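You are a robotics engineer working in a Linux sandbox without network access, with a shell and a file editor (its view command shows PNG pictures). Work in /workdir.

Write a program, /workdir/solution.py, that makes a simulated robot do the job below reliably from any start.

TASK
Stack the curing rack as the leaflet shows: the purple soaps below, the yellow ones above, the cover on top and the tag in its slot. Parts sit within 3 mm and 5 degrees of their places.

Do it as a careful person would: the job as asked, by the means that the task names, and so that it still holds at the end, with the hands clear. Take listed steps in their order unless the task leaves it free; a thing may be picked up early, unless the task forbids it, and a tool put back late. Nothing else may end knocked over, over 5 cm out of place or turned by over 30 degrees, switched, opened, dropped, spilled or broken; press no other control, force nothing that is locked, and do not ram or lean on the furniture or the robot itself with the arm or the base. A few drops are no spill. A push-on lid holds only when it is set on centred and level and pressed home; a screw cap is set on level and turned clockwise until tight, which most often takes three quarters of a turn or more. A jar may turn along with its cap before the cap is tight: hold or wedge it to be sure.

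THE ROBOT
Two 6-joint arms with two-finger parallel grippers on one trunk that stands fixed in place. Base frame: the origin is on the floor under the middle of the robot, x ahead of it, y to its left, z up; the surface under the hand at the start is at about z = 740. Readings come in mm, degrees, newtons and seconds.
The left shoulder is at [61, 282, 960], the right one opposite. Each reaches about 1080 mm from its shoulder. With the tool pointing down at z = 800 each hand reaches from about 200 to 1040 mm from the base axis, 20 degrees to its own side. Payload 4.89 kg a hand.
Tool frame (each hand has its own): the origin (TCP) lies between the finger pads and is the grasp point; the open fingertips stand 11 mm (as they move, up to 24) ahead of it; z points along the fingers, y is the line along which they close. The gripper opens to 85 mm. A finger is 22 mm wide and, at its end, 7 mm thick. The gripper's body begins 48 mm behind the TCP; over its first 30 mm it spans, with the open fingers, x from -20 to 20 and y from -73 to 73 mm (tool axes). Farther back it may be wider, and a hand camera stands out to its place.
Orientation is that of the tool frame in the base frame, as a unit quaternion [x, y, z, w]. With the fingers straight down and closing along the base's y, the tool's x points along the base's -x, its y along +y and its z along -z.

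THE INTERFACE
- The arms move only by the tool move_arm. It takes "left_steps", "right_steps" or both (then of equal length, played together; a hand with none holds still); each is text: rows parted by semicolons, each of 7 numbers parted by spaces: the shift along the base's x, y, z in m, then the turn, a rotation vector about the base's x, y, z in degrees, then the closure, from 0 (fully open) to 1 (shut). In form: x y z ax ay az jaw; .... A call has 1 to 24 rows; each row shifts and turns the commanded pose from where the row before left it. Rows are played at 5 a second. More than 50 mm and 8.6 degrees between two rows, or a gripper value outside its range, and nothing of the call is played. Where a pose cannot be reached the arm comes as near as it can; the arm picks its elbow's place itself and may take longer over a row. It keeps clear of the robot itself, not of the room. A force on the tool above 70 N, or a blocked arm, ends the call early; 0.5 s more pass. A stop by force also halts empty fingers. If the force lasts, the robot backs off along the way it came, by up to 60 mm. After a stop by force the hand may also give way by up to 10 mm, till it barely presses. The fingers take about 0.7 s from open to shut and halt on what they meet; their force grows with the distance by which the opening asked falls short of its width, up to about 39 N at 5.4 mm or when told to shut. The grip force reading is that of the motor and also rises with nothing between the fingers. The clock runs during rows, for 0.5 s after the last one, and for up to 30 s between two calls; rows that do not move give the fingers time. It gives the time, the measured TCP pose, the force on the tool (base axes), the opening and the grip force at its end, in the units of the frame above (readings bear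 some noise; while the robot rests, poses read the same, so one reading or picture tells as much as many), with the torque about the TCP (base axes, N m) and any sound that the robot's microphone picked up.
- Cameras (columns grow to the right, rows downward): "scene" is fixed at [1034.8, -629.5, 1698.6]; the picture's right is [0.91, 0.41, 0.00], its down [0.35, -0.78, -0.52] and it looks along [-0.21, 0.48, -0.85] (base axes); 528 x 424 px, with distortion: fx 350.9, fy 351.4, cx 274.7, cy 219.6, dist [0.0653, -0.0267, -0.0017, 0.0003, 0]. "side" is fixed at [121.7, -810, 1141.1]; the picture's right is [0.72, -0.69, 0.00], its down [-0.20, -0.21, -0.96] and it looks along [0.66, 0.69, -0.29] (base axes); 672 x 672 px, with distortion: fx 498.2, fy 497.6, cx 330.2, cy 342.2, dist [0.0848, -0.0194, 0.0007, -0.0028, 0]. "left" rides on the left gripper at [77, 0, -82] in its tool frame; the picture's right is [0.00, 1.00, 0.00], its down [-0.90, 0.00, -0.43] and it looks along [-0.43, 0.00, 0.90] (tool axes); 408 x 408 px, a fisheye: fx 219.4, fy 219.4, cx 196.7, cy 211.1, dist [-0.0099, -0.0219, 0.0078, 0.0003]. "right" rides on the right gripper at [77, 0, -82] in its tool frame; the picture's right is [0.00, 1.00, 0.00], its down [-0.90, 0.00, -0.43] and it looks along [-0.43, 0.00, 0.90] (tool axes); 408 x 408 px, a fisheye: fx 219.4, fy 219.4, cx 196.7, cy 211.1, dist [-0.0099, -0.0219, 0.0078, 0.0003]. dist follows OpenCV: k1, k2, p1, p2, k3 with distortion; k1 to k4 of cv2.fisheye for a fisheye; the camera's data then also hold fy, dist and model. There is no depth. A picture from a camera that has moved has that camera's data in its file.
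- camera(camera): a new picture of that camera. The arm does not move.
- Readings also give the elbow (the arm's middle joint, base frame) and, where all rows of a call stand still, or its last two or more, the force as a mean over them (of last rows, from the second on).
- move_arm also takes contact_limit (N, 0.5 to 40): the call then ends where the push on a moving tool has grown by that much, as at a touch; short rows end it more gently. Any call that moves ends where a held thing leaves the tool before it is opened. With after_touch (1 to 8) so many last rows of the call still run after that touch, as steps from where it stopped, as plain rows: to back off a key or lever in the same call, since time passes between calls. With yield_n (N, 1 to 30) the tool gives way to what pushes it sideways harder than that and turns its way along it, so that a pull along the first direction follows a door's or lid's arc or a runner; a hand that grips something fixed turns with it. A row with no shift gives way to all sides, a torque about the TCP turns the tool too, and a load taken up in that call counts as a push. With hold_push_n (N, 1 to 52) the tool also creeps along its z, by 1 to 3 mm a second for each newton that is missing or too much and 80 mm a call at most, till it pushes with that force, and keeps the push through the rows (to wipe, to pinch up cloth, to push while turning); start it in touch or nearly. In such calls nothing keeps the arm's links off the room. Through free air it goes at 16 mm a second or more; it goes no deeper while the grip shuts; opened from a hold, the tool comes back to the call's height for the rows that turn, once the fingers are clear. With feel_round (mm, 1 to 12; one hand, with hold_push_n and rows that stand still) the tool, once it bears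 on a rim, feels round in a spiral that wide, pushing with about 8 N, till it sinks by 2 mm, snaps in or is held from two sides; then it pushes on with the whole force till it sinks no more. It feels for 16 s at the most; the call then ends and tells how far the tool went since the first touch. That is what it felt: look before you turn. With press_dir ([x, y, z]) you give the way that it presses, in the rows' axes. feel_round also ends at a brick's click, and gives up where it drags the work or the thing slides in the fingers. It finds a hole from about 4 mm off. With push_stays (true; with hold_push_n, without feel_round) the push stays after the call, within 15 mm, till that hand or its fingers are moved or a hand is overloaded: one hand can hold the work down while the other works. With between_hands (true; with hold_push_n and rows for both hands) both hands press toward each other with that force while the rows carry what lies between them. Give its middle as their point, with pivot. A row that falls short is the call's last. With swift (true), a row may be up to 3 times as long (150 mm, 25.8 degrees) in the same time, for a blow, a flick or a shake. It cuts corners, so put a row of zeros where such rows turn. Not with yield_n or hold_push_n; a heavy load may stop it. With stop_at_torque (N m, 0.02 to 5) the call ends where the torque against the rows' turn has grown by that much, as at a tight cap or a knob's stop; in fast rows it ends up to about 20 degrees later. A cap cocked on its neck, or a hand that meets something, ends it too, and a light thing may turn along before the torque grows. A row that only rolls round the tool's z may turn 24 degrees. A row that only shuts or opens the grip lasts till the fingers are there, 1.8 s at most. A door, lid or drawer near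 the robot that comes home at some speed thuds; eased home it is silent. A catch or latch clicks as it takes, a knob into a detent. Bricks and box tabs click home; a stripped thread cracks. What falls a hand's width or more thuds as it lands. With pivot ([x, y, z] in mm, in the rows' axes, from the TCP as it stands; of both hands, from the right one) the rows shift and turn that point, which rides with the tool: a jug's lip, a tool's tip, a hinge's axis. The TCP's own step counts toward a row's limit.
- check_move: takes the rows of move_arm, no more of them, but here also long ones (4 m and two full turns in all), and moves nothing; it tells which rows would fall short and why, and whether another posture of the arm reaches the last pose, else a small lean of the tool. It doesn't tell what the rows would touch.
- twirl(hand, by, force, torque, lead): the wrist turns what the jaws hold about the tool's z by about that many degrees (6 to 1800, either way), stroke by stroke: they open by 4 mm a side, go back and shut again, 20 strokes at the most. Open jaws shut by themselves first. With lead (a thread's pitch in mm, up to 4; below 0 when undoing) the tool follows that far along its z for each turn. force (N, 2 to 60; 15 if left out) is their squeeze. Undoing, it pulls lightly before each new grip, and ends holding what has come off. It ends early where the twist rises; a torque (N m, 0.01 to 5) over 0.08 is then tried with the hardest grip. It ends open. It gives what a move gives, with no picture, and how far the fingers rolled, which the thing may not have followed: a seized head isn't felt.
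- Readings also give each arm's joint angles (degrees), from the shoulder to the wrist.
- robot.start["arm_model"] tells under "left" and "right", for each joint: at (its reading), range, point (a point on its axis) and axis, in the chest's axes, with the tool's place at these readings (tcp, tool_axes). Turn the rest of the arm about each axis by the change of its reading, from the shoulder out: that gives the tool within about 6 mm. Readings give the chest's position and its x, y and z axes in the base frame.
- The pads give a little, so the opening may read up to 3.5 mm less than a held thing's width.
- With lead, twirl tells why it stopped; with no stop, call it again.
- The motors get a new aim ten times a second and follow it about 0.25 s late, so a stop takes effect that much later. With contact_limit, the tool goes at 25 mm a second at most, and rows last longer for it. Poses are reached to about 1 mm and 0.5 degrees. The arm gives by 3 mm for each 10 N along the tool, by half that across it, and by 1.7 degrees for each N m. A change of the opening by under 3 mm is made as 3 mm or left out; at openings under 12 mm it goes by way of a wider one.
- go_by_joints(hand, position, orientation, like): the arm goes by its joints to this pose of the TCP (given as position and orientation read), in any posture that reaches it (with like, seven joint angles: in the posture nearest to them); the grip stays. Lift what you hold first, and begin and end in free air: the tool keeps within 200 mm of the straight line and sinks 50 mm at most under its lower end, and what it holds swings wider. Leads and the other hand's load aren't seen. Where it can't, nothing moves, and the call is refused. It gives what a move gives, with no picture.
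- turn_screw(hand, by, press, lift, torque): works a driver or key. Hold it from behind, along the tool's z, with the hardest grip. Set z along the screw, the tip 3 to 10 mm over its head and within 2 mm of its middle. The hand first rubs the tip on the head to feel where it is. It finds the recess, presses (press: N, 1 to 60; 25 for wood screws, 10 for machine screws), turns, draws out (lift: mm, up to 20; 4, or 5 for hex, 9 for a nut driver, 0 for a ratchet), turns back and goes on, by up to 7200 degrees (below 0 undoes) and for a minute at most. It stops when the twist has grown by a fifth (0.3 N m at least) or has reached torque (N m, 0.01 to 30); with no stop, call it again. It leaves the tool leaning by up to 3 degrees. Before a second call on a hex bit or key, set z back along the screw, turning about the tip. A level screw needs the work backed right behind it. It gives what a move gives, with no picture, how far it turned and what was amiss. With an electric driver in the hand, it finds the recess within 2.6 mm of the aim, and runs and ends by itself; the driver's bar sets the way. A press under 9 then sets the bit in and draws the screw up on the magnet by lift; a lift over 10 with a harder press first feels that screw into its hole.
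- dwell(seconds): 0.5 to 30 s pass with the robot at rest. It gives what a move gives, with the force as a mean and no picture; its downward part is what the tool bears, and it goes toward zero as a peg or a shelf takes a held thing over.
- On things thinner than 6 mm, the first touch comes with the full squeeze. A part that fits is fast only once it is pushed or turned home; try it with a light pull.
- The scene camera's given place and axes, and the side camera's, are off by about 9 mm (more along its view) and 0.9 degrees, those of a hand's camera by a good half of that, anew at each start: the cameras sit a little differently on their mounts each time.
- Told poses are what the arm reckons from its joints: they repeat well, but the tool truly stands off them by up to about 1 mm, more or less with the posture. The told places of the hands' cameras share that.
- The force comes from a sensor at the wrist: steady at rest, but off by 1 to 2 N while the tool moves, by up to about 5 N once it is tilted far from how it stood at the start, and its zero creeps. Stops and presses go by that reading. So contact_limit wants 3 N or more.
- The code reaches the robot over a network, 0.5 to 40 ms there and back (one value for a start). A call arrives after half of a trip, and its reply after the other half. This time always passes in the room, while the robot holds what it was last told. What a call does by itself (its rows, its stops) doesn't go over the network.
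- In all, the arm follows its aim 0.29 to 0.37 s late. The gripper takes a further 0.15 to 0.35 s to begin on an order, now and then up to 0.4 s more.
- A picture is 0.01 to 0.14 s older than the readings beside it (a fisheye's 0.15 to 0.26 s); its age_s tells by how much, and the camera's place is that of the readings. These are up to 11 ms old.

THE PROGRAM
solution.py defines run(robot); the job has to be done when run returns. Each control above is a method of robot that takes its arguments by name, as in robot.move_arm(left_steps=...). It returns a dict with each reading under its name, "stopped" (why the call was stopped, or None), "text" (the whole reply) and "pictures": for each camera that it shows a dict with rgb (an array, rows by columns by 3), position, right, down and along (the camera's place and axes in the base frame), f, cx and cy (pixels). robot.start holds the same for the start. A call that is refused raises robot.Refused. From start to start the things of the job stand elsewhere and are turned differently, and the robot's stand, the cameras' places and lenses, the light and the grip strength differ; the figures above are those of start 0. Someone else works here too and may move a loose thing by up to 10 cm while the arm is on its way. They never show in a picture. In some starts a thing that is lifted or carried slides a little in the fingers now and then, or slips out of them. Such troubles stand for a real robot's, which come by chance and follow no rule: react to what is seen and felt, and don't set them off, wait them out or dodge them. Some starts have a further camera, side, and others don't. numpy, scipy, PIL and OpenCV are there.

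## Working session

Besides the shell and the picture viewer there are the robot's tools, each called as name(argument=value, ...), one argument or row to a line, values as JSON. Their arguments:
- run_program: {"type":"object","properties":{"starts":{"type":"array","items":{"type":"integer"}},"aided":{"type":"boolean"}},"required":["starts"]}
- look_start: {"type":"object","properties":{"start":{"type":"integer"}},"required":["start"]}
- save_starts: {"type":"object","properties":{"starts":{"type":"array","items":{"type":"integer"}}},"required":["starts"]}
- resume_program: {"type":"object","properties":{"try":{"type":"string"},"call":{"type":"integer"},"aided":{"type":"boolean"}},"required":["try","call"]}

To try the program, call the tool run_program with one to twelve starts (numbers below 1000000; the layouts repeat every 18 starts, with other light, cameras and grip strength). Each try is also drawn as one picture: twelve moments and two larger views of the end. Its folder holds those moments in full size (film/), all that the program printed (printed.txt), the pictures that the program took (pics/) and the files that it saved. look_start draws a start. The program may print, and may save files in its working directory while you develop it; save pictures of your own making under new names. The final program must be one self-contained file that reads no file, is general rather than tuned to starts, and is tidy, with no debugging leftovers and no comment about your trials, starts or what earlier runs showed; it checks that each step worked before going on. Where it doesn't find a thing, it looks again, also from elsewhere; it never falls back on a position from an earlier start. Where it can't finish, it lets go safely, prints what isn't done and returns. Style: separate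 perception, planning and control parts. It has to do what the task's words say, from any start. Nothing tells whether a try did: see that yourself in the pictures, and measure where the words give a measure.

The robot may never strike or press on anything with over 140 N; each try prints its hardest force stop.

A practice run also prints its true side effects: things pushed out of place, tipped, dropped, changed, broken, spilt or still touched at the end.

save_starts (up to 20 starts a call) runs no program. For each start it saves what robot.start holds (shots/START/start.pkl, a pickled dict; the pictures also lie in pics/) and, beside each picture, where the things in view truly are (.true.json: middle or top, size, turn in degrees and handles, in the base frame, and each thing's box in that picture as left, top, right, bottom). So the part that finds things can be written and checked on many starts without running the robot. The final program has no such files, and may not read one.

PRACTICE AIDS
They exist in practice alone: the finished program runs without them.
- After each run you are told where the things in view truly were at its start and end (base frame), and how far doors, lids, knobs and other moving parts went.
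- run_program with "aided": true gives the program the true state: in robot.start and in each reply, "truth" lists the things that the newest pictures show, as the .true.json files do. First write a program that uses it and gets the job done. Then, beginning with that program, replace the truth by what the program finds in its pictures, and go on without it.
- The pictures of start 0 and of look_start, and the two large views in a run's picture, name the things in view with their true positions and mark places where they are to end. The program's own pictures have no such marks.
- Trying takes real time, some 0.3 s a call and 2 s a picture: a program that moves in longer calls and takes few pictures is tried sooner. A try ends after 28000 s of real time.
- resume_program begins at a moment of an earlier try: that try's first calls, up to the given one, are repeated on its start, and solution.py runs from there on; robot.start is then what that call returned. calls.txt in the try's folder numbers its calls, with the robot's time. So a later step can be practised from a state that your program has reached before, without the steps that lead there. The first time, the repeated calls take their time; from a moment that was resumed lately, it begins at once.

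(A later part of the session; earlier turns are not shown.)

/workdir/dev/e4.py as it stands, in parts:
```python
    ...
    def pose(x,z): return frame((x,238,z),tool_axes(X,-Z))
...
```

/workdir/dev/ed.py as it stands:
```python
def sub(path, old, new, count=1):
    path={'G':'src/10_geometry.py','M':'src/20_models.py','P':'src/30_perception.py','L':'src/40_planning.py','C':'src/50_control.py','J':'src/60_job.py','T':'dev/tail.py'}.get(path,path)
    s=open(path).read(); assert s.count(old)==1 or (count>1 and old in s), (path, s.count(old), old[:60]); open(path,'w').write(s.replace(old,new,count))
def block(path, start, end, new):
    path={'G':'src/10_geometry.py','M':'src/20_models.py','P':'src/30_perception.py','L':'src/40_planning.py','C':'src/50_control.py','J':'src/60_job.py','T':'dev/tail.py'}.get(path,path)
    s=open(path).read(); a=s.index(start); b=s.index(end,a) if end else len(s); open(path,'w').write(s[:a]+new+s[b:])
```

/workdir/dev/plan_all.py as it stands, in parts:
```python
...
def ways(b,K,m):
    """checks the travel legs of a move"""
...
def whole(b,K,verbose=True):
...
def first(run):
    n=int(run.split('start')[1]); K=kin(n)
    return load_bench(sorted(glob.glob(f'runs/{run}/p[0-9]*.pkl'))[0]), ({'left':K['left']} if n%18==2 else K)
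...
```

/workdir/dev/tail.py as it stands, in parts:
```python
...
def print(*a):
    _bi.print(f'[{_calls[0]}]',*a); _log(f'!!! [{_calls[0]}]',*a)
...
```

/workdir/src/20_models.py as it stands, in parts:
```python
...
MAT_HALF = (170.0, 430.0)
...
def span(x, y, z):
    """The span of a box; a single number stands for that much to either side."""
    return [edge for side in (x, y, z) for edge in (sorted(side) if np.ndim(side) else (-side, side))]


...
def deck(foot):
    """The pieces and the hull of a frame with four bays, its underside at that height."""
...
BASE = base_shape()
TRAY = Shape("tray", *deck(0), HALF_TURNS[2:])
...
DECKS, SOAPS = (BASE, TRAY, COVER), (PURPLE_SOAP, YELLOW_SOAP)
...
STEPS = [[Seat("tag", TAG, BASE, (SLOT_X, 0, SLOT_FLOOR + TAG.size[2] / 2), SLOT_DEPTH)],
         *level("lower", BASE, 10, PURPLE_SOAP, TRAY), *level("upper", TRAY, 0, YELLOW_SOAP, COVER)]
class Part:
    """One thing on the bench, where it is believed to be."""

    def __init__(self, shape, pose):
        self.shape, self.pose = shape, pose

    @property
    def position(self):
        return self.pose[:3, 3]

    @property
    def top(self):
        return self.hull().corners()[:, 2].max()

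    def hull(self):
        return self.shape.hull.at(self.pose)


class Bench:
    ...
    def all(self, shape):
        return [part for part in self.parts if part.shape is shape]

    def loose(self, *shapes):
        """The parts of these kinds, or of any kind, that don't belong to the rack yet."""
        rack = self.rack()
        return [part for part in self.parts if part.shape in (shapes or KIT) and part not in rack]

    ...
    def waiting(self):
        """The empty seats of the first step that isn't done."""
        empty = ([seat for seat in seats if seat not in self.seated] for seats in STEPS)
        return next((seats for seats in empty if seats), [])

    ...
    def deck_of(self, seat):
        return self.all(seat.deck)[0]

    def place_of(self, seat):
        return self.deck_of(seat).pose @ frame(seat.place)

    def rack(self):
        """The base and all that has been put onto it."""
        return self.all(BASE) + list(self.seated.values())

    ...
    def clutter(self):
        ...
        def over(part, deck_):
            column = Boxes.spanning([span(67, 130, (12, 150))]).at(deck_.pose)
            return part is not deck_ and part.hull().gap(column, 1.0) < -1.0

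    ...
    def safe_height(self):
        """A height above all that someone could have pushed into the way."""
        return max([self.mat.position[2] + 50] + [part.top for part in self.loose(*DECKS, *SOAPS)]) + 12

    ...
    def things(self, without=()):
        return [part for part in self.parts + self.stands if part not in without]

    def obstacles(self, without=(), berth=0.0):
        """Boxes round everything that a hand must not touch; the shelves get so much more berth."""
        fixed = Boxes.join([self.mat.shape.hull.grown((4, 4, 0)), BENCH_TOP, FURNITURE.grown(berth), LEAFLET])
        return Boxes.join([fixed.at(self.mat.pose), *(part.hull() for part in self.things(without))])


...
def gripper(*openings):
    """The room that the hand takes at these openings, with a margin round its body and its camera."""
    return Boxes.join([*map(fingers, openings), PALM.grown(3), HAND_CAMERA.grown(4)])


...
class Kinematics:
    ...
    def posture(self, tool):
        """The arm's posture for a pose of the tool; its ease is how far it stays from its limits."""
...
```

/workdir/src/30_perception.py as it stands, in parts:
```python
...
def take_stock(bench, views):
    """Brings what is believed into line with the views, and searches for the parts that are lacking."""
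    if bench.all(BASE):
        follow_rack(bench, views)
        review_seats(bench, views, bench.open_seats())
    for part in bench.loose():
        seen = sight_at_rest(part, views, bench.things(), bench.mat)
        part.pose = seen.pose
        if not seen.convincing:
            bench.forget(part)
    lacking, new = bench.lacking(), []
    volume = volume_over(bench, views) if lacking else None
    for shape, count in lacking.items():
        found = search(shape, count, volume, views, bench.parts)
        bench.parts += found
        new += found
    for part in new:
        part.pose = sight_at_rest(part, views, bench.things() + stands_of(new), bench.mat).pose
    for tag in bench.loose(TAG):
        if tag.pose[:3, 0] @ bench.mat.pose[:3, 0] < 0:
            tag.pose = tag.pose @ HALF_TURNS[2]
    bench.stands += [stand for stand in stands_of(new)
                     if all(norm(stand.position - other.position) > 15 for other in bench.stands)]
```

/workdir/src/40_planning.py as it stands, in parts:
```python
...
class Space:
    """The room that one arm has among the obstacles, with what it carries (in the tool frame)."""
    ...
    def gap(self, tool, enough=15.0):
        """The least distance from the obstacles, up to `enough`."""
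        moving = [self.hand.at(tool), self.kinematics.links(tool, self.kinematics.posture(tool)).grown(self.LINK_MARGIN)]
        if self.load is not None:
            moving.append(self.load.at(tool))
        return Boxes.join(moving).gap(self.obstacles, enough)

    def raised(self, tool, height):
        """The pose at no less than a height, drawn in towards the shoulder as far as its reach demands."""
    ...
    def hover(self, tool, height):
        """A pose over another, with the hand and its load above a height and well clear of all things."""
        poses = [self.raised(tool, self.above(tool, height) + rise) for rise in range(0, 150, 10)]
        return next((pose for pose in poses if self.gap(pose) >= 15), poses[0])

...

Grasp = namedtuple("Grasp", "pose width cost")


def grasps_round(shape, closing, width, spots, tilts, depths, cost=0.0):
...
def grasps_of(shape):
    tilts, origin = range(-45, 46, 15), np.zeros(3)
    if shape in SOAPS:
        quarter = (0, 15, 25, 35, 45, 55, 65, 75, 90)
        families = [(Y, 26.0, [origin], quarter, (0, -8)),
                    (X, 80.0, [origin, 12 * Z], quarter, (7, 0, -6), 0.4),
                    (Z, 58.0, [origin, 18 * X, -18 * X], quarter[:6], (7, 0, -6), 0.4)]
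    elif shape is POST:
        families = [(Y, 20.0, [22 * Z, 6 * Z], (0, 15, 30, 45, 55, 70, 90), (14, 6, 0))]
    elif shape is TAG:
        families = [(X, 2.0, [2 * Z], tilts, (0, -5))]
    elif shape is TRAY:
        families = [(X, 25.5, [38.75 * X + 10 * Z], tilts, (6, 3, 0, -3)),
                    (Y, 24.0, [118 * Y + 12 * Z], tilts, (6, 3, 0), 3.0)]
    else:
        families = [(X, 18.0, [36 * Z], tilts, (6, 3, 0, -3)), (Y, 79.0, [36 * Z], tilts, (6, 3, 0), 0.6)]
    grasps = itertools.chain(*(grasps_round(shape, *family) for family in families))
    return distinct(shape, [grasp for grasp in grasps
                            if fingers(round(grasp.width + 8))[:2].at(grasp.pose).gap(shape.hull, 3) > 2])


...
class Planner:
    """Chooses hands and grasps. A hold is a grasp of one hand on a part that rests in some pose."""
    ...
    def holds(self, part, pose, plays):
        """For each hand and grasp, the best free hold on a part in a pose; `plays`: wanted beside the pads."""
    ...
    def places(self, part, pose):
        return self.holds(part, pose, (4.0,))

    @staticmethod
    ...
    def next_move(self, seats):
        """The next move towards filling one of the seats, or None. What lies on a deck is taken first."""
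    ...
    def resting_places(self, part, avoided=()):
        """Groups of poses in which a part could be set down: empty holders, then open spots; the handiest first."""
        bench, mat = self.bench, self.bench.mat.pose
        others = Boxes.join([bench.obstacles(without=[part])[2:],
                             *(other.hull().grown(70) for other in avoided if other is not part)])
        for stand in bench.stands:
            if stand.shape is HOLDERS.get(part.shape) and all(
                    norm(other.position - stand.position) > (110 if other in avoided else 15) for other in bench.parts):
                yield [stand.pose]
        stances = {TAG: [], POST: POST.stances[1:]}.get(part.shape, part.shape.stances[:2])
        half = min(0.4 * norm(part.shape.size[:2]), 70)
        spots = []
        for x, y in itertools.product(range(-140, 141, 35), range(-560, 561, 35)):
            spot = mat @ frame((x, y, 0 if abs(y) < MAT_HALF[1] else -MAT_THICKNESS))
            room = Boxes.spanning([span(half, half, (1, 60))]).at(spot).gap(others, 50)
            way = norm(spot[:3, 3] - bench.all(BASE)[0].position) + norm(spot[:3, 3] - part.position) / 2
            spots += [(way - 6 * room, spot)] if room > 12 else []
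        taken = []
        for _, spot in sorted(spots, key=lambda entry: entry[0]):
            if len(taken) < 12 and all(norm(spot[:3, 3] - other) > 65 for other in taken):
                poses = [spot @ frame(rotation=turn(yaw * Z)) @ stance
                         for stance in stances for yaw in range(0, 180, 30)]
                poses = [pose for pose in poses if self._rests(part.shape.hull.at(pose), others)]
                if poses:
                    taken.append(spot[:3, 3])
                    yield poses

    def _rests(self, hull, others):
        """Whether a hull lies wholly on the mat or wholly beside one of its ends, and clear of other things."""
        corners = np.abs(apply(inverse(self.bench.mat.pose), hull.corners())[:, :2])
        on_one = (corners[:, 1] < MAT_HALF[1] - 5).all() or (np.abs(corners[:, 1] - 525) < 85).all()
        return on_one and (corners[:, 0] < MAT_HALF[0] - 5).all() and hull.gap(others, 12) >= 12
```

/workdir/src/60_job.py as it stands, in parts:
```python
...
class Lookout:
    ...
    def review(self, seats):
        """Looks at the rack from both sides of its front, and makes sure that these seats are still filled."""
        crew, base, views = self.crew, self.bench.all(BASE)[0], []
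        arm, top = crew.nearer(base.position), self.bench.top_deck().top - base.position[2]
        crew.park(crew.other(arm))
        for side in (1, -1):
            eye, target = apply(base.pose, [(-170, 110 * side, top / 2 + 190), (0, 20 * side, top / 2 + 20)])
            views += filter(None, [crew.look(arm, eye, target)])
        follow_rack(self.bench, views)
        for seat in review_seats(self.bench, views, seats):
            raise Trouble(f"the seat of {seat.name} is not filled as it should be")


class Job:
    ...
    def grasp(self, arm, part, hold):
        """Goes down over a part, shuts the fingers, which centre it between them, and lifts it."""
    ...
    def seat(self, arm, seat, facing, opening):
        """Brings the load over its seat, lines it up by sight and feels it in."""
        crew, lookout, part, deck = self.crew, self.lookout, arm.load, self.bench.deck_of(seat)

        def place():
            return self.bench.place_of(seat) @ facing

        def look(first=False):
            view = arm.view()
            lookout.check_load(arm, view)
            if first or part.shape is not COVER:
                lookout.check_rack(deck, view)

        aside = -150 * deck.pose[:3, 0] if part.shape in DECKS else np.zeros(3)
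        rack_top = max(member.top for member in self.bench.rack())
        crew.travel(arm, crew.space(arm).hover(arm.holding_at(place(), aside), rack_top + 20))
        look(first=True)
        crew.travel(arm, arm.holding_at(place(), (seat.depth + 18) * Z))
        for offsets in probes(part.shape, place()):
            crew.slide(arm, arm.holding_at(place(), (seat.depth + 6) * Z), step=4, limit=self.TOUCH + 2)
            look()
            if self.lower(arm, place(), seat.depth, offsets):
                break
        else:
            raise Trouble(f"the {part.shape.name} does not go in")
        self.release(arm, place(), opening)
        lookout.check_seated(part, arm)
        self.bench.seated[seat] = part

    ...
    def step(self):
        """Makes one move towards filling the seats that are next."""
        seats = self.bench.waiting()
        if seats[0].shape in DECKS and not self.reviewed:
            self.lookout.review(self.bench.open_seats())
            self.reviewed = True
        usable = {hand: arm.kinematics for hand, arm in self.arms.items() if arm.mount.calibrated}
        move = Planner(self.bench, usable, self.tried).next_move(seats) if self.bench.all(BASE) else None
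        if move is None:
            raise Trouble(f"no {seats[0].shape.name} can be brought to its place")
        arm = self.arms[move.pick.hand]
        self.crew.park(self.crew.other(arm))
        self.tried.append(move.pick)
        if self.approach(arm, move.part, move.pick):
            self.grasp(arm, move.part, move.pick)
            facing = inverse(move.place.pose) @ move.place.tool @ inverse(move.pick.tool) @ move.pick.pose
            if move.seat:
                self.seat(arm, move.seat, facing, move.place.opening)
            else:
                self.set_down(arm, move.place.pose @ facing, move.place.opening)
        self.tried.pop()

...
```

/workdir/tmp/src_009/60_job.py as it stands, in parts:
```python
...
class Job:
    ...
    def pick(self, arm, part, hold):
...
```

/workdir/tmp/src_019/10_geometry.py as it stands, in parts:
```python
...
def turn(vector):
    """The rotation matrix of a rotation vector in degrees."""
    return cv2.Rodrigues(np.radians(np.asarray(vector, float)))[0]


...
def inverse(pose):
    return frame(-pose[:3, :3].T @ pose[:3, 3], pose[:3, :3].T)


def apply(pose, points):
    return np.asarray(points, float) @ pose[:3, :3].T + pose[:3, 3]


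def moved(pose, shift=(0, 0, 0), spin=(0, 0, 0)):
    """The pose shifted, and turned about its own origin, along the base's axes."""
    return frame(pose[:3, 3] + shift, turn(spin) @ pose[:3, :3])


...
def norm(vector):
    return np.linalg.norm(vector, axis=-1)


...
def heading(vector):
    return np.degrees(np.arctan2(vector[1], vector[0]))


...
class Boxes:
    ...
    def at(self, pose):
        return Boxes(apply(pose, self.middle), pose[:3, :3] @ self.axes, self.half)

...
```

```bash
cd /workdir && python3 - <<'EOF'
exec(open('dev/ed.py').read())
sub('M',"span(67, 130, (12, 150))","span(51, 128, (12, 150))")
sub('L','''        return self.holds(part, pose, (4.0,))
''','''        """The holds with which a part can be seated in a pose."""
        return {key: hold for key, hold in self.holds(part, pose, (4.0,)).items() if hold.grasp.cost < MAKESHIFT}
''')
sub('L',"(6, 3, 0), 3.0)]","(6, 3, 0), MAKESHIFT)]")
sub('L','''Grasp = namedtuple("Grasp", "pose width cost")
''','''Grasp = namedtuple("Grasp", "pose width cost")
MAKESHIFT = 3.0  # the cost of a grasp that is only good for fetching a part nearer
''')
EOF
cat > dev/t19.py <<'EOF'
exec(open('dev/plan_all.py').read().split("if __name__")[0])
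b,K=first('020_start24')
for seats in STEPS[:-1]:
    for s in seats:
        p=b.loose(s.shape)[0]; p.pose=b.place_of(s); b.seated[s]=p
m=Planner(b,K).next_move(b.waiting()); k=K[m.pick.hand]; part=m.part
grip=inverse(m.pick.tool)@part.pose; sp=Space(k,b.obstacles(without=[part]),gripper(round(m.pick.grasp.width)),part.shape.hull.at(grip))
h2=sp.hover(moved(m.place.tool,-150*b.deck_of(m.seat).pose[:3,0]),max(p.top for p in b.rack())+20)
goal=moved(m.place.tool,29*Z)
for n,T in (('pick',m.pick.tool),('place',m.place.tool),('hover',h2),('goal',goal),('r30',sp.raised(goal,goal[2,3]+30))): print(n,T[:3,3],T[:3,2],k.posture(T).angles,k.posture(T).ease,sp.gap(T))
print(b.safe_height(),ways(b,K,m))
EOF
python3 dev/t19.py
```

```text
pick [ 948.21 -314.3   792.22] [ 0.26 -0.01 -0.97] [15.   -0.02 -0.08] 23.395599929593462 -0.004587197351177963
place [855.09 -16.47 990.22] [ 0.26 -0.01 -0.97] [ 13.99  -5.46 -20.9 ] 15.348126574965015 -10.99999999999995
hover [ 705.17  -11.74 1021.22] [ 0.26 -0.01 -0.97] [ 13.53  -6.54 -25.35] 33.005334835409165 15.0
goal [ 855.09  -16.47 1019.22] [ 0.26 -0.01 -0.97] [ 13.99  -5.46 -20.9 ] 13.06966696556764 15.0
r30 [ 855.09  -16.47 1049.22] [ 0.26 -0.01 -0.97] [ 13.99  -5.46 -20.9 ] 10.113234705557336 15.0
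810.9999992996687 []
```

```bash
cd /workdir && python3 - <<'EOF'
exec(open('dev/ed.py').read())
sub('J',"aside = -150 * deck.pose[:3, 0] if","aside = -150 * self.bench.base.pose[:3, 0] if")
sub('M','''    def loose(self''','''    @property
    def base(self):
        return next(iter(self.all(BASE)), None)

    def loose(self''')
sub('L',"bench.all(BASE)[0].position","bench.base.position")
sub('J',"self.crew, self.bench.all(BASE)[0], []","self.crew, self.bench.base, []")
sub('J',"if self.bench.all(BASE) else None","if self.bench.base else None")
sub('P',"    if bench.all(BASE):\n","    if bench.base:\n")
sub('dev/plan_all.py',"b.deck_of(m.seat).pose[:3,0]","b.base.pose[:3,0]")
EOF
cat > dev/plan_rand.py <<'EOF'
# random moves of one or two loose things, then the whole plan
exec(open('dev/plan_all.py').read().split("if __name__")[0])
runs=['020_start37','020_start23','019_start22','019_start29','020_start24','020_start39','020_start18','020_start20']
for seed in range(int(sys.argv[1]),int(sys.argv[2])):
    rng=np.random.default_rng(seed); run=runs[seed%len(runs)]; b,K=first(run); what=[]
    for shapes in (SOAPS,SOAPS,DECKS):
        for _ in range(200):
            c=[p for p in b.parts if p.shape in shapes]; p=c[rng.integers(len(c))]
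            d=turn(rng.uniform(0,360)*Z)@X*rng.uniform(30,100); pose=moved(p.pose,d,rng.uniform(-25,25)*Z)
            l=apply(inverse(b.mat.pose),pose[:3,3])
            if abs(l[0])>150 or abs(l[1])>410: continue
            if p.shape in DECKS and norm(pose[:2,3])>(900 if p.shape is BASE else 1040): continue
            if p.shape.hull.at(pose).gap(b.obstacles(without=[p])[2:],10)>4: p.pose=pose; what.append(p.shape.name[:4]+str(d[:2].round())); break
    print(seed,run,*what,end=' '); whole(b,K,False)
EOF
(python3 dev/plan_rand.py 0 12 > tmp/p1.txt 2>&1 &); timeout 575 python3 dev/plan_rand.py 12 24 > tmp/p2.txt 2>&1;  cat tmp/p1.txt tmp/p2.txt
```

```text
0 020_start37 yell[50. 19.] yell[ 13. -44.] tray[-18.  46.] ok 20 37s tra l26 15/15 | cov r79 15/15
1 020_start23 purp[14. 46.] purp[-27. -17.] tray[ 2. 48.] ok 23 41s tra l26 15/15 | cov r79 15/15
2 019_start22 purp[ 29. -49.] purp[88. 11.] base[ 77. -20.] ok 19 36s tra l26 0/0 | cov r79 15/15
3 019_start29 purp[ 48. -14.] yell[-24.  78.] cove[ 27. -26.] ok 21 39s tra l26 27/30 | cov r79 30/30
4 020_start24 purp[ 66. -26.] yell[-34. -44.] cove[ 26. -20.] FAIL 11 27s NONE tray
5 020_start39 purp[ 6. 60.] yell[ 25. -24.] base[ 31. -33.] ok 20 33s tra l26 15/15 e5 | cov r79 16/15
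6 020_start18 purp[ 18. -25.] yell[25. 60.] base[43. 17.] ok 22 43s tra l26 15/15 | cov r79 15/15
7 020_start20 yell[-25. -21.] purp[80. 56.] cove[ 28. -12.] ok 20 24s tra l26 0/0 | cov l18 0/0
8 020_start37 purp[-35.   2.] purp[ 39. -19.] base[16. 27.] ok 24 42s tra l26 15/15 | cov r79 30/30
9 020_start23 purp[-49.  27.] purp[50. -8.] tray[40. 54.] ok 23 41s tra l26 15/15 e4 | cov r79 15/15
10 019_start22 yell[ 37. -16.] purp[ 32. -83.] base[ 44. -40.] ok 19 37s tra l26 0/0 | cov r18 2/0
12 020_start24 purp[-2. 43.] purp[  8. -43.] base[35.  2.] FAIL 13 33s NONE tray
13 020_start39 yell[85. 45.] purp[67. -9.] tray[-20.  87.] ok 21 38s tra l26 45/45 | cov r79 16/15
14 020_start18 purp[-69.  14.] yell[69. 29.] base[ 82. -12.] ok 21 39s tra l26 15/15 | cov r79 15/15
15 020_start20 yell[-36. -17.] purp[42. 22.] cove[ 39. -92.] ok 20 23s tra l26 0/0 | cov l18 0/0
16 020_start37 yell[-19. -35.] purp[35. 18.] tray[-9. 91.] ok 20 36s tra l26 30/30 e4 | cov r79 15/15
17 020_start23 yell[42.  2.] purp[-49.  -5.] base[-35.  -4.] ok 23 51s tra l26 15/15 | yel> r80 25/25 BAD['stage'] | cov r79 15/15
18 019_start22 yell[  7. -30.] yell[38. 41.] base[10. 45.] ok 21 41s tra l26 0/0 | cov r18 2/0
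19 019_start29 yell[-24. -28.] purp[70.  7.] cove[ 25. -37.] ok 21 38s tra l26 27/30 | cov r79 30/30
20 020_start24 purp[-37. -12.] purp[47. 38.] base[ 40. -19.] ok 23 38s tra> l24 26/30 | tra l26 30/30 | cov r79 30/30
21 020_start39 purp[-28.  11.] purp[-11. -64.] tray[-5. 31.] ok 21 40s tra l26 45/45 | cov r79 16/15
22 020_start18 yell[11. 34.] purp[ 17. -57.] base[53. -6.] ok 20 38s tra l26 15/15 | cov r79 15/15
23 020_start20 purp[-25. -30.] yell[-51. -74.] base[35. 55.] ok 22 27s tra l26 0/0 | pos l20 30/30 BAD['carry', 'descend'] | cov l18 0/0
```

```bash
cd /workdir && python3 - <<'EOF'
exec(open('dev/ed.py').read())
block('L','    def _rests(self',None,'''    def _rests(self, hull, others):
        """Whether a hull lies firmly on the mat or wholly beside one of its ends, and clear of other things."""
        corners = apply(inverse(self.bench.mat.pose), hull.corners())[:, :2]
        core = 0.6 * corners + 0.4 * corners.mean(0)
        firm = (np.abs(core) < MAT_HALF).all() or (np.abs(np.abs(corners) - (0, 525)) < (190, 85)).all()
        return firm and hull.gap(others, 12) >= 12


''')
EOF
cat > dev/t18.py <<'EOF'
exec(open('dev/plan_all.py').read().split("if __name__")[0])
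b,K=first('020_start24'); k=K['left']
for seats in STEPS[:3]:
    for s in seats:
        p=min(b.loose(s.shape),key=lambda p:abs(p.position[1]-b.base.position[1])); p.pose=b.place_of(s); b.seated[s]=p
part=b.loose(TRAY)[0]; ob=b.obstacles(without=[part],berth=15); print(part.position,heading(part.pose[:3,0]),apply(inverse(b.mat.pose),part.position))
for n,gr in enumerate(grasps_of(part.shape)):
    for al in part.shape.alike:
        T=part.pose@al@gr.pose; p=k.posture(T); 
        if p.ease<-6 or gr.cost>0.3 and gr.cost<3 or n%2: continue
        sp=Space(k,ob,gripper(round(gr.width),round(gr.width+14)))
        gs=[Space(k,ob[i:i+1],sp.hand).gap(T,20) for i in range(len(ob.half))]
        print(n,gr.width,T[:3,3].round(),T[:3,2],p.angles.round(),'ease',round(p.ease),round(k.posture(moved(T,35*Z)).ease),'gap',round(min(gs),1),np.argmin(gs))
m=Planner(b,K).next_move(b.waiting()); print(m.seat,m.place.pose[:3,3],heading(m.place.pose[:3,0]))
EOF
python3 dev/t18.py; for s in 4 12 17 23; do python3 dev/plan_rand.py $s $((s+1)); done
```

```text
[1019.    352.45  748.3 ] 177.51786395361518 [146.38 370.16  -0.7 ]
48 24.0 [1017.  471.  774.] [ 0.43 -0.04 -0.9 ] [ 25.  -8. -13.] ease 19 18 gap -62.4 2
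50 24.0 [1021.  471.  775.] [ 0.18 -0.03 -0.98] [ 10.  -4. -14.] ease 1 -1 gap -58.9 2
58 24.0 [1016.  471.  776.] [ 0.43 -0.04 -0.9 ] [ 25.  -8. -13.] ease 19 19 gap -62.5 2
60 24.0 [1021.  471.  778.] [ 0.18 -0.03 -0.98] [ 10.  -4. -14.] ease 1 -1 gap -59.0 2
68 24.0 [1014.  472.  779.] [ 0.43 -0.04 -0.9 ] [ 25.  -8. -14.] ease 19 19 gap -62.6 2
70 24.0 [1020.  471.  781.] [ 0.18 -0.03 -0.98] [ 10.  -4. -14.] ease 1 0 gap -59.1 2
None [939.79 229.07 749.  ] 88.69466778893528
4 020_start24 purp[ 66. -26.] yell[-34. -44.] cove[ 26. -20.] ok 23 39s tra> l24 26/30 | tra l26 15/15 | cov r79 15/15
12 020_start24 purp[-2. 43.] purp[  8. -43.] base[35.  2.] ok 25 41s tra> l24 26/30 | tra l26 15/15 | cov r79 30/30
17 020_start23 yell[42.  2.] purp[-49.  -5.] base[-35.  -4.] ok 23 51s tra l26 15/15 | yel> r80 25/25 BAD['stage'] | cov r79 15/15
23 020_start20 purp[-25. -30.] yell[-51. -74.] base[35. 55.] ok 22 24s tra l26 0/0 | pos l20 30/30 BAD['carry', 'descend'] | cov l18 0/0
```

```bash
cd /workdir && cat > dev/t20.py <<'EOF'
exec(open('dev/plan_rand.py').read().replace("whole(b,K,False)","pass"))
_w=Space.way
def way(self,start,goal,floor):
    r=_w(self,start,goal,floor)
    if r is None:
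        k=self.kinematics
        for n,T in (('start',start),('goal',goal)):
            for rise in (0,30,90,200):
                U=self.raised(T,T[2,3]+rise); gs=[Space(k,self.obstacles[i:i+1],self.hand,self.load).gap(U,20) for i in range(len(self.obstacles.half))]
                print(' ',n,rise,U[:3,3].round(),U[:3,2],k.posture(U).angles.round(),round(k.posture(U).ease),round(min(gs),1),np.argmin(gs),self.obstacles.middle[np.argmin(gs)].round())
    return r
Space.way=way
whole(b,K,False)
EOF
python3 dev/t20.py 17 18 & python3 dev/t20.py 23 24 > tmp/p2.txt; wait; cat tmp/p2.txt
```

```text
17 020_start23 yell[42.  2.] purp[-49.  -5.] base[-35.  -4.]   start 0 [ 819. -268.  804.] [-0.41  0.11 -0.91] [-24.   6. -13.] 14 -0.7 10 [ 821. -187.  865.]
  start 30 [ 819. -268.  834.] [-0.41  0.11 -0.91] [-24.   6. -13.] 13 -1.7 10 [ 821. -187.  865.]
  start 90 [ 819. -268.  894.] [-0.41  0.11 -0.91] [-24.   6. -13.] 10 20 0 [859.  -3. 744.]
  start 200 [ 790. -272. 1004.] [-0.41  0.11 -0.91] [-24.   6. -13.] 8 20 0 [859.  -3. 744.]
  goal 0 [ 826. -289.  804.] [-0.    0.42 -0.91] [ -4.  25. -81.] 33 13.9 23 [ 729. -324.  795.]
  goal 30 [ 826. -289.  834.] [-0.    0.42 -0.91] [ -4.  25. -81.] 33 20 0 [859.  -3. 744.]
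  goal 90 [ 826. -289.  894.] [-0.    0.42 -0.91] [ -4.  25. -81.] 31 20 0 [859.  -3. 744.]
  goal 200 [ 826. -289. 1004.] [-0.    0.42 -0.91] [ -4.  25. -81.] 26 20 0 [859.  -3. 744.]
ok 23 56s tra l26 15/15 | yel> r80 25/25 BAD['stage'] | cov r79 15/15
23 020_start20 purp[-25. -30.] yell[-51. -74.] base[35. 55.]   start 0 [322. 573. 856.] [-0.43 -0.25 -0.87] [-29.   9. -16.] 16 20.0 51 [318. 571. 754.]
  start 30 [322. 573. 886.] [-0.43 -0.25 -0.87] [-29.   9. -16.] 18 20 0 [592. 480. 744.]
  start 90 [322. 573. 946.] [-0.43 -0.25 -0.87] [-29.   9. -16.] 23 20 0 [592. 480. 744.]
  start 200 [ 322.  573. 1056.] [-0.43 -0.25 -0.87] [-29.   9. -16.] 26 20 0 [592. 480. 744.]
  goal 0 [ 748.  511. 1055.] [-0.44 -0.23 -0.87] [-30.  -4.   6.] 8 -33.1 3 [ 979.  864. 1384.]
  goal 30 [ 738.  509. 1085.] [-0.44 -0.23 -0.87] [-30.  -4.   6.] 7 -34.5 3 [ 979.  864. 1384.]
  goal 90 [ 699.  501. 1145.] [-0.44 -0.23 -0.87] [-30.  -4.   6.] 8 -17.6 3 [ 979.  864. 1384.]
  goal 200 [ 612.  482. 1255.] [-0.44 -0.24 -0.87] [-30.  -4.   6.] 8 20 0 [592. 480. 744.]
  start 0 [ 748.  511. 1055.] [-0.44 -0.23 -0.87] [-30.  -4.   6.] 8 -33.1 3 [ 979.  864. 1384.]
  start 30 [ 738.  509. 1085.] [-0.44 -0.23 -0.87] [-30.  -4.   6.] 7 -34.5 3 [ 979.  864. 1384.]
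  start 90 [ 699.  501. 1145.] [-0.44 -0.23 -0.87] [-30.  -4.   6.] 8 -17.6 3 [ 979.  864. 1384.]
  start 200 [ 612.  482. 1255.] [-0.44 -0.24 -0.87] [-30.  -4.   6.] 8 20 0 [592. 480. 744.]
  goal 0 [757. 513. 972.] [-0.45 -0.23 -0.87] [-30.  -4.   6.] 15 18.0 12 [723. 465. 865.]
  goal 30 [ 757.  513. 1002.] [-0.45 -0.23 -0.87] [-30.  -4.   6.] 12 7.1 3 [ 979.  864. 1384.]
  goal 90 [ 748.  511. 1062.] [-0.44 -0.23 -0.87] [-30.  -4.   6.] 7 -35.4 3 [ 979.  864. 1384.]
  goal 200 [ 680.  497. 1172.] [-0.44 -0.24 -0.87] [-30.  -4.   6.] 8 -1.0 3 [ 979.  864. 1384.]
ok 22 25s tra l26 0/0 | pos l20 30/30 BAD['carry', 'descend'] | cov l18 0/0
```

```bash
cd /workdir && wc -l src/*.py && cat dev/build.sh && cat dev/tail.py && ls runs | tail -30
```

```text
   24 src/00_head.py
  150 src/10_geometry.py
  379 src/20_models.py
  559 src/30_perception.py
  346 src/40_planning.py
  169 src/50_control.py
  323 src/60_job.py
 1950 total
#!/bin/bash
cd /workdir; cat src/*.py > solution.py; [ "$1" = final ] || cat dev/tail.py >> solution.py; python3 -c "import ast;ast.parse(open('solution.py').read())"; wc -l solution.py


# ---- dev logging ----
import pickle as _pk, time as _tm, sys as _sys, traceback as _tb, builtins as _bi
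np.set_printoptions(suppress=True,precision=2,linewidth=200)
_n=[len(__import__('glob').glob('v*.pkl'))]; _calls=[0]; _t0=_tm.time(); _deep=[0]
def _log(*a):
    with open('log.txt','a') as f: _bi.print(*a,file=f)
def print(*a):
    _bi.print(f'[{_calls[0]}]',*a); _log(f'!!! [{_calls[0]}]',*a)
def _v(self):
    picture = self.robot.camera(camera=self.hand)["pictures"][self.hand]; _calls[0]+=1
    _pk.dump(dict(picture=picture,hand=self.hand,tool=self.tool,opening=self.opening,mount=self.mount.error.copy(),clock=self.readings['clock']),open(f'v{_n[0]:03d}.pkl','wb'))
    v=View(picture, self.mount, self.tool, self.opening); v.n=_n[0]; _n[0]+=1
    return v
Arm.view=_v
_sight=sight; _k=[0]
def sight(part,views,others,spread,axes=np.eye(3)):
    r=_sight(part,views,others,spread,axes); d=difference(part.pose,r.pose)
    if len(views)==1 and not _deep[0]:
        view=views[0]
        _log(f'     v{view.n} {part.shape.name}: e{r.edges:.2f} c{r.colour:.2f} n{r.count}',axes.T@d[0],axes.T@d[1])
        _pk.dump(dict(part=(part.shape.name,part.pose,r.pose),things=[(p.shape.name,p.pose) for p in others if p is not part],spread=spread,axes=axes),open(f's{view.n:03d}_{part.shape.name.split()[0]}.pkl','wb'))
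    return r
_sih=sight_in_hand
def sight_in_hand(part,view,others):
    r=_sih(part,view,others); d=difference(part.pose,r.pose); axes=view.tool[:3,:3]
    _log(f'     v{view.n} hand {part.shape.name}: e{r.edges:.2f} c{r.colour:.2f} n{r.count}','' if r.pose is part.pose else f'SLID {axes.T@d[0]} {axes.T@d[1]}')
    _pk.dump(dict(part=(part.shape.name,part.pose,r.pose),things=[(p.shape.name,p.pose) for p in others if p is not part],axes=axes),open(f's{view.n:03d}_hand.pkl','wb'))
    return r
_gone=gone
def gone(part,views,others):
    on,b=colour_shown(part,views,others); l=np.mean(on or [0])-np.mean(b or [0])
    if len(on)>=80 and l<0.5: _log(f'     gone? v{views[0].n} {part.shape.name} {part.position.round()} n{len(on)} l{l:.2f}')
    return _gone(part,views,others)
def _dump(bench,name):
    inv={id(p):s.name for s,p in bench.seated.items()}
    _pk.dump(dict(mat=bench.mat.pose,parts=[(p.shape.name,p.pose,inv.get(id(p))) for p in bench.parts],stands=[(p.shape.name,p.pose) for p in bench.stands]),open(name,'wb'))
_ts=take_stock
def take_stock(bench,views):
    before={id(p):(p,p.pose) for p in bench.parts}; _dump(bench,f'b{views[0].n:03d}_before.pkl')
    _deep[0]+=1; _ts(bench,views); _deep[0]-=1
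    _dump(bench,f'b{views[0].n:03d}_after.pkl')
    _log(f'stock [{_calls[0]}] v{views[0].n}-{views[-1].n} lacking',{s.name:c for s,c in bench.lacking().items()},'stands',len(bench.stands))
    if before:
        for p,pose in before.values():
            if p not in bench.parts: _log('   lost',p.shape.name,pose[:3,3].round())
            elif norm(p.position-pose[:3,3])>3: _log('   shifted',p.shape.name,pose[:3,3].round(),(p.position-pose[:3,3]).round(1))
        for p in bench.parts:
            if id(p) not in before: _log('   new',p.shape.name,p.position.round(),p.pose[2,:3])
_rs=review_seats
def review_seats(bench,views,seats):
    _dump(bench,f'r{views[0].n:03d}.pkl'); line=[]
    for seat in seats:
        part=bench.seated[seat]; sh=nearest_views(part,views); s=_sight(part,sh,bench.things(),(3,)*6); line.append(f'{seat.name[:1]}{seat.name[-1]} e{s.edges:.2f} c{s.colour:.2f} n{s.count} %.1f/%.1f'%misfit(part,s.pose))
    _deep[0]+=1; r=_rs(bench,views,seats); _deep[0]-=1
    _log(f'review v{views[0].n}',[s.name for s in r],' | '.join(line)); return r
_cal=calibrate
def calibrate(mount,part,views):
    r=_cal(mount,part,views); _log('calibrated',round(r,2),len(views),mount.error); return r
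_nm=Planner.next_move
def _next(self,seats):
    t=_tm.process_time(); _dump(self.bench,f'p{_n[0]:03d}.pkl'); m=_nm(self,seats)
    if m: _log(f'move [{_calls[0]}] t{_tm.time()-_t0:.0f}',m.part.shape.name,m.part.position.round(),m.seat and m.seat.name,m.pick.hand,m.pick.grasp.width,m.pick.tool[:3,2],m.place.tool[:3,2],f'cpu{_tm.process_time()-t:.0f}')
    return m
Planner.next_move=_next
_lower=Job.lower
def _lo(self,arm,pose,depth,offsets):
    for o in offsets:
        _h[0]=None; r=_lower(self,arm,pose,depth,[o]); _log('   lower',o.round(1),r,'at',None if _h[0] is None else _h[0][0]-pose[:3,3],_h[0] and _h[0][1],'w',arm.opening)
        if r: return True
    return False
Job.lower=_lo
_h=[None]; _slide=Arm.slide
def _sl(self,goal,step=12.0,limit=None):
    r=_slide(self,goal,step,limit)
    if step==1.5 and self.load is not None: _h[0]=(self.load.position.copy(),self.reading('ft_force'))
    return r
Arm.slide=_sl
_run=run
def run(robot):
    class R:
        start=robot.start; Refused=robot.Refused
        def camera(s,**k): return robot.camera(**k)
        def move_arm(s,**k):
            r=robot.move_arm(**k); _calls[0]+=1
            if r['stopped'] and 'as much as was asked' not in r['stopped']: _log(f'   stop [{_calls[0]}]',r['stopped'][:200])
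            for line in r['text'].split('\n'):
                if 'heard' in line: _log(f'   sound [{_calls[0]}]',line[line.index('heard'):][:120])
            return r
    try: _run(R())
    except Exception: print(_tb.format_exc())
    _log('end',_calls[0],round(_tm.time()-_t0))
007_start1
007_start11
007_start13
007_start2
007_start4
008_start11
008_start4
009_start11
009_start4
010_start11
010_start19
010_start21
010_start4
011_start21
012_start21
013_start21
014_start21
015_start21
016_start21
017_start21
018_start21
019_start22
019_start29
020_start18
020_start20
020_start23
020_start24
020_start37
020_start39
021_start39
```

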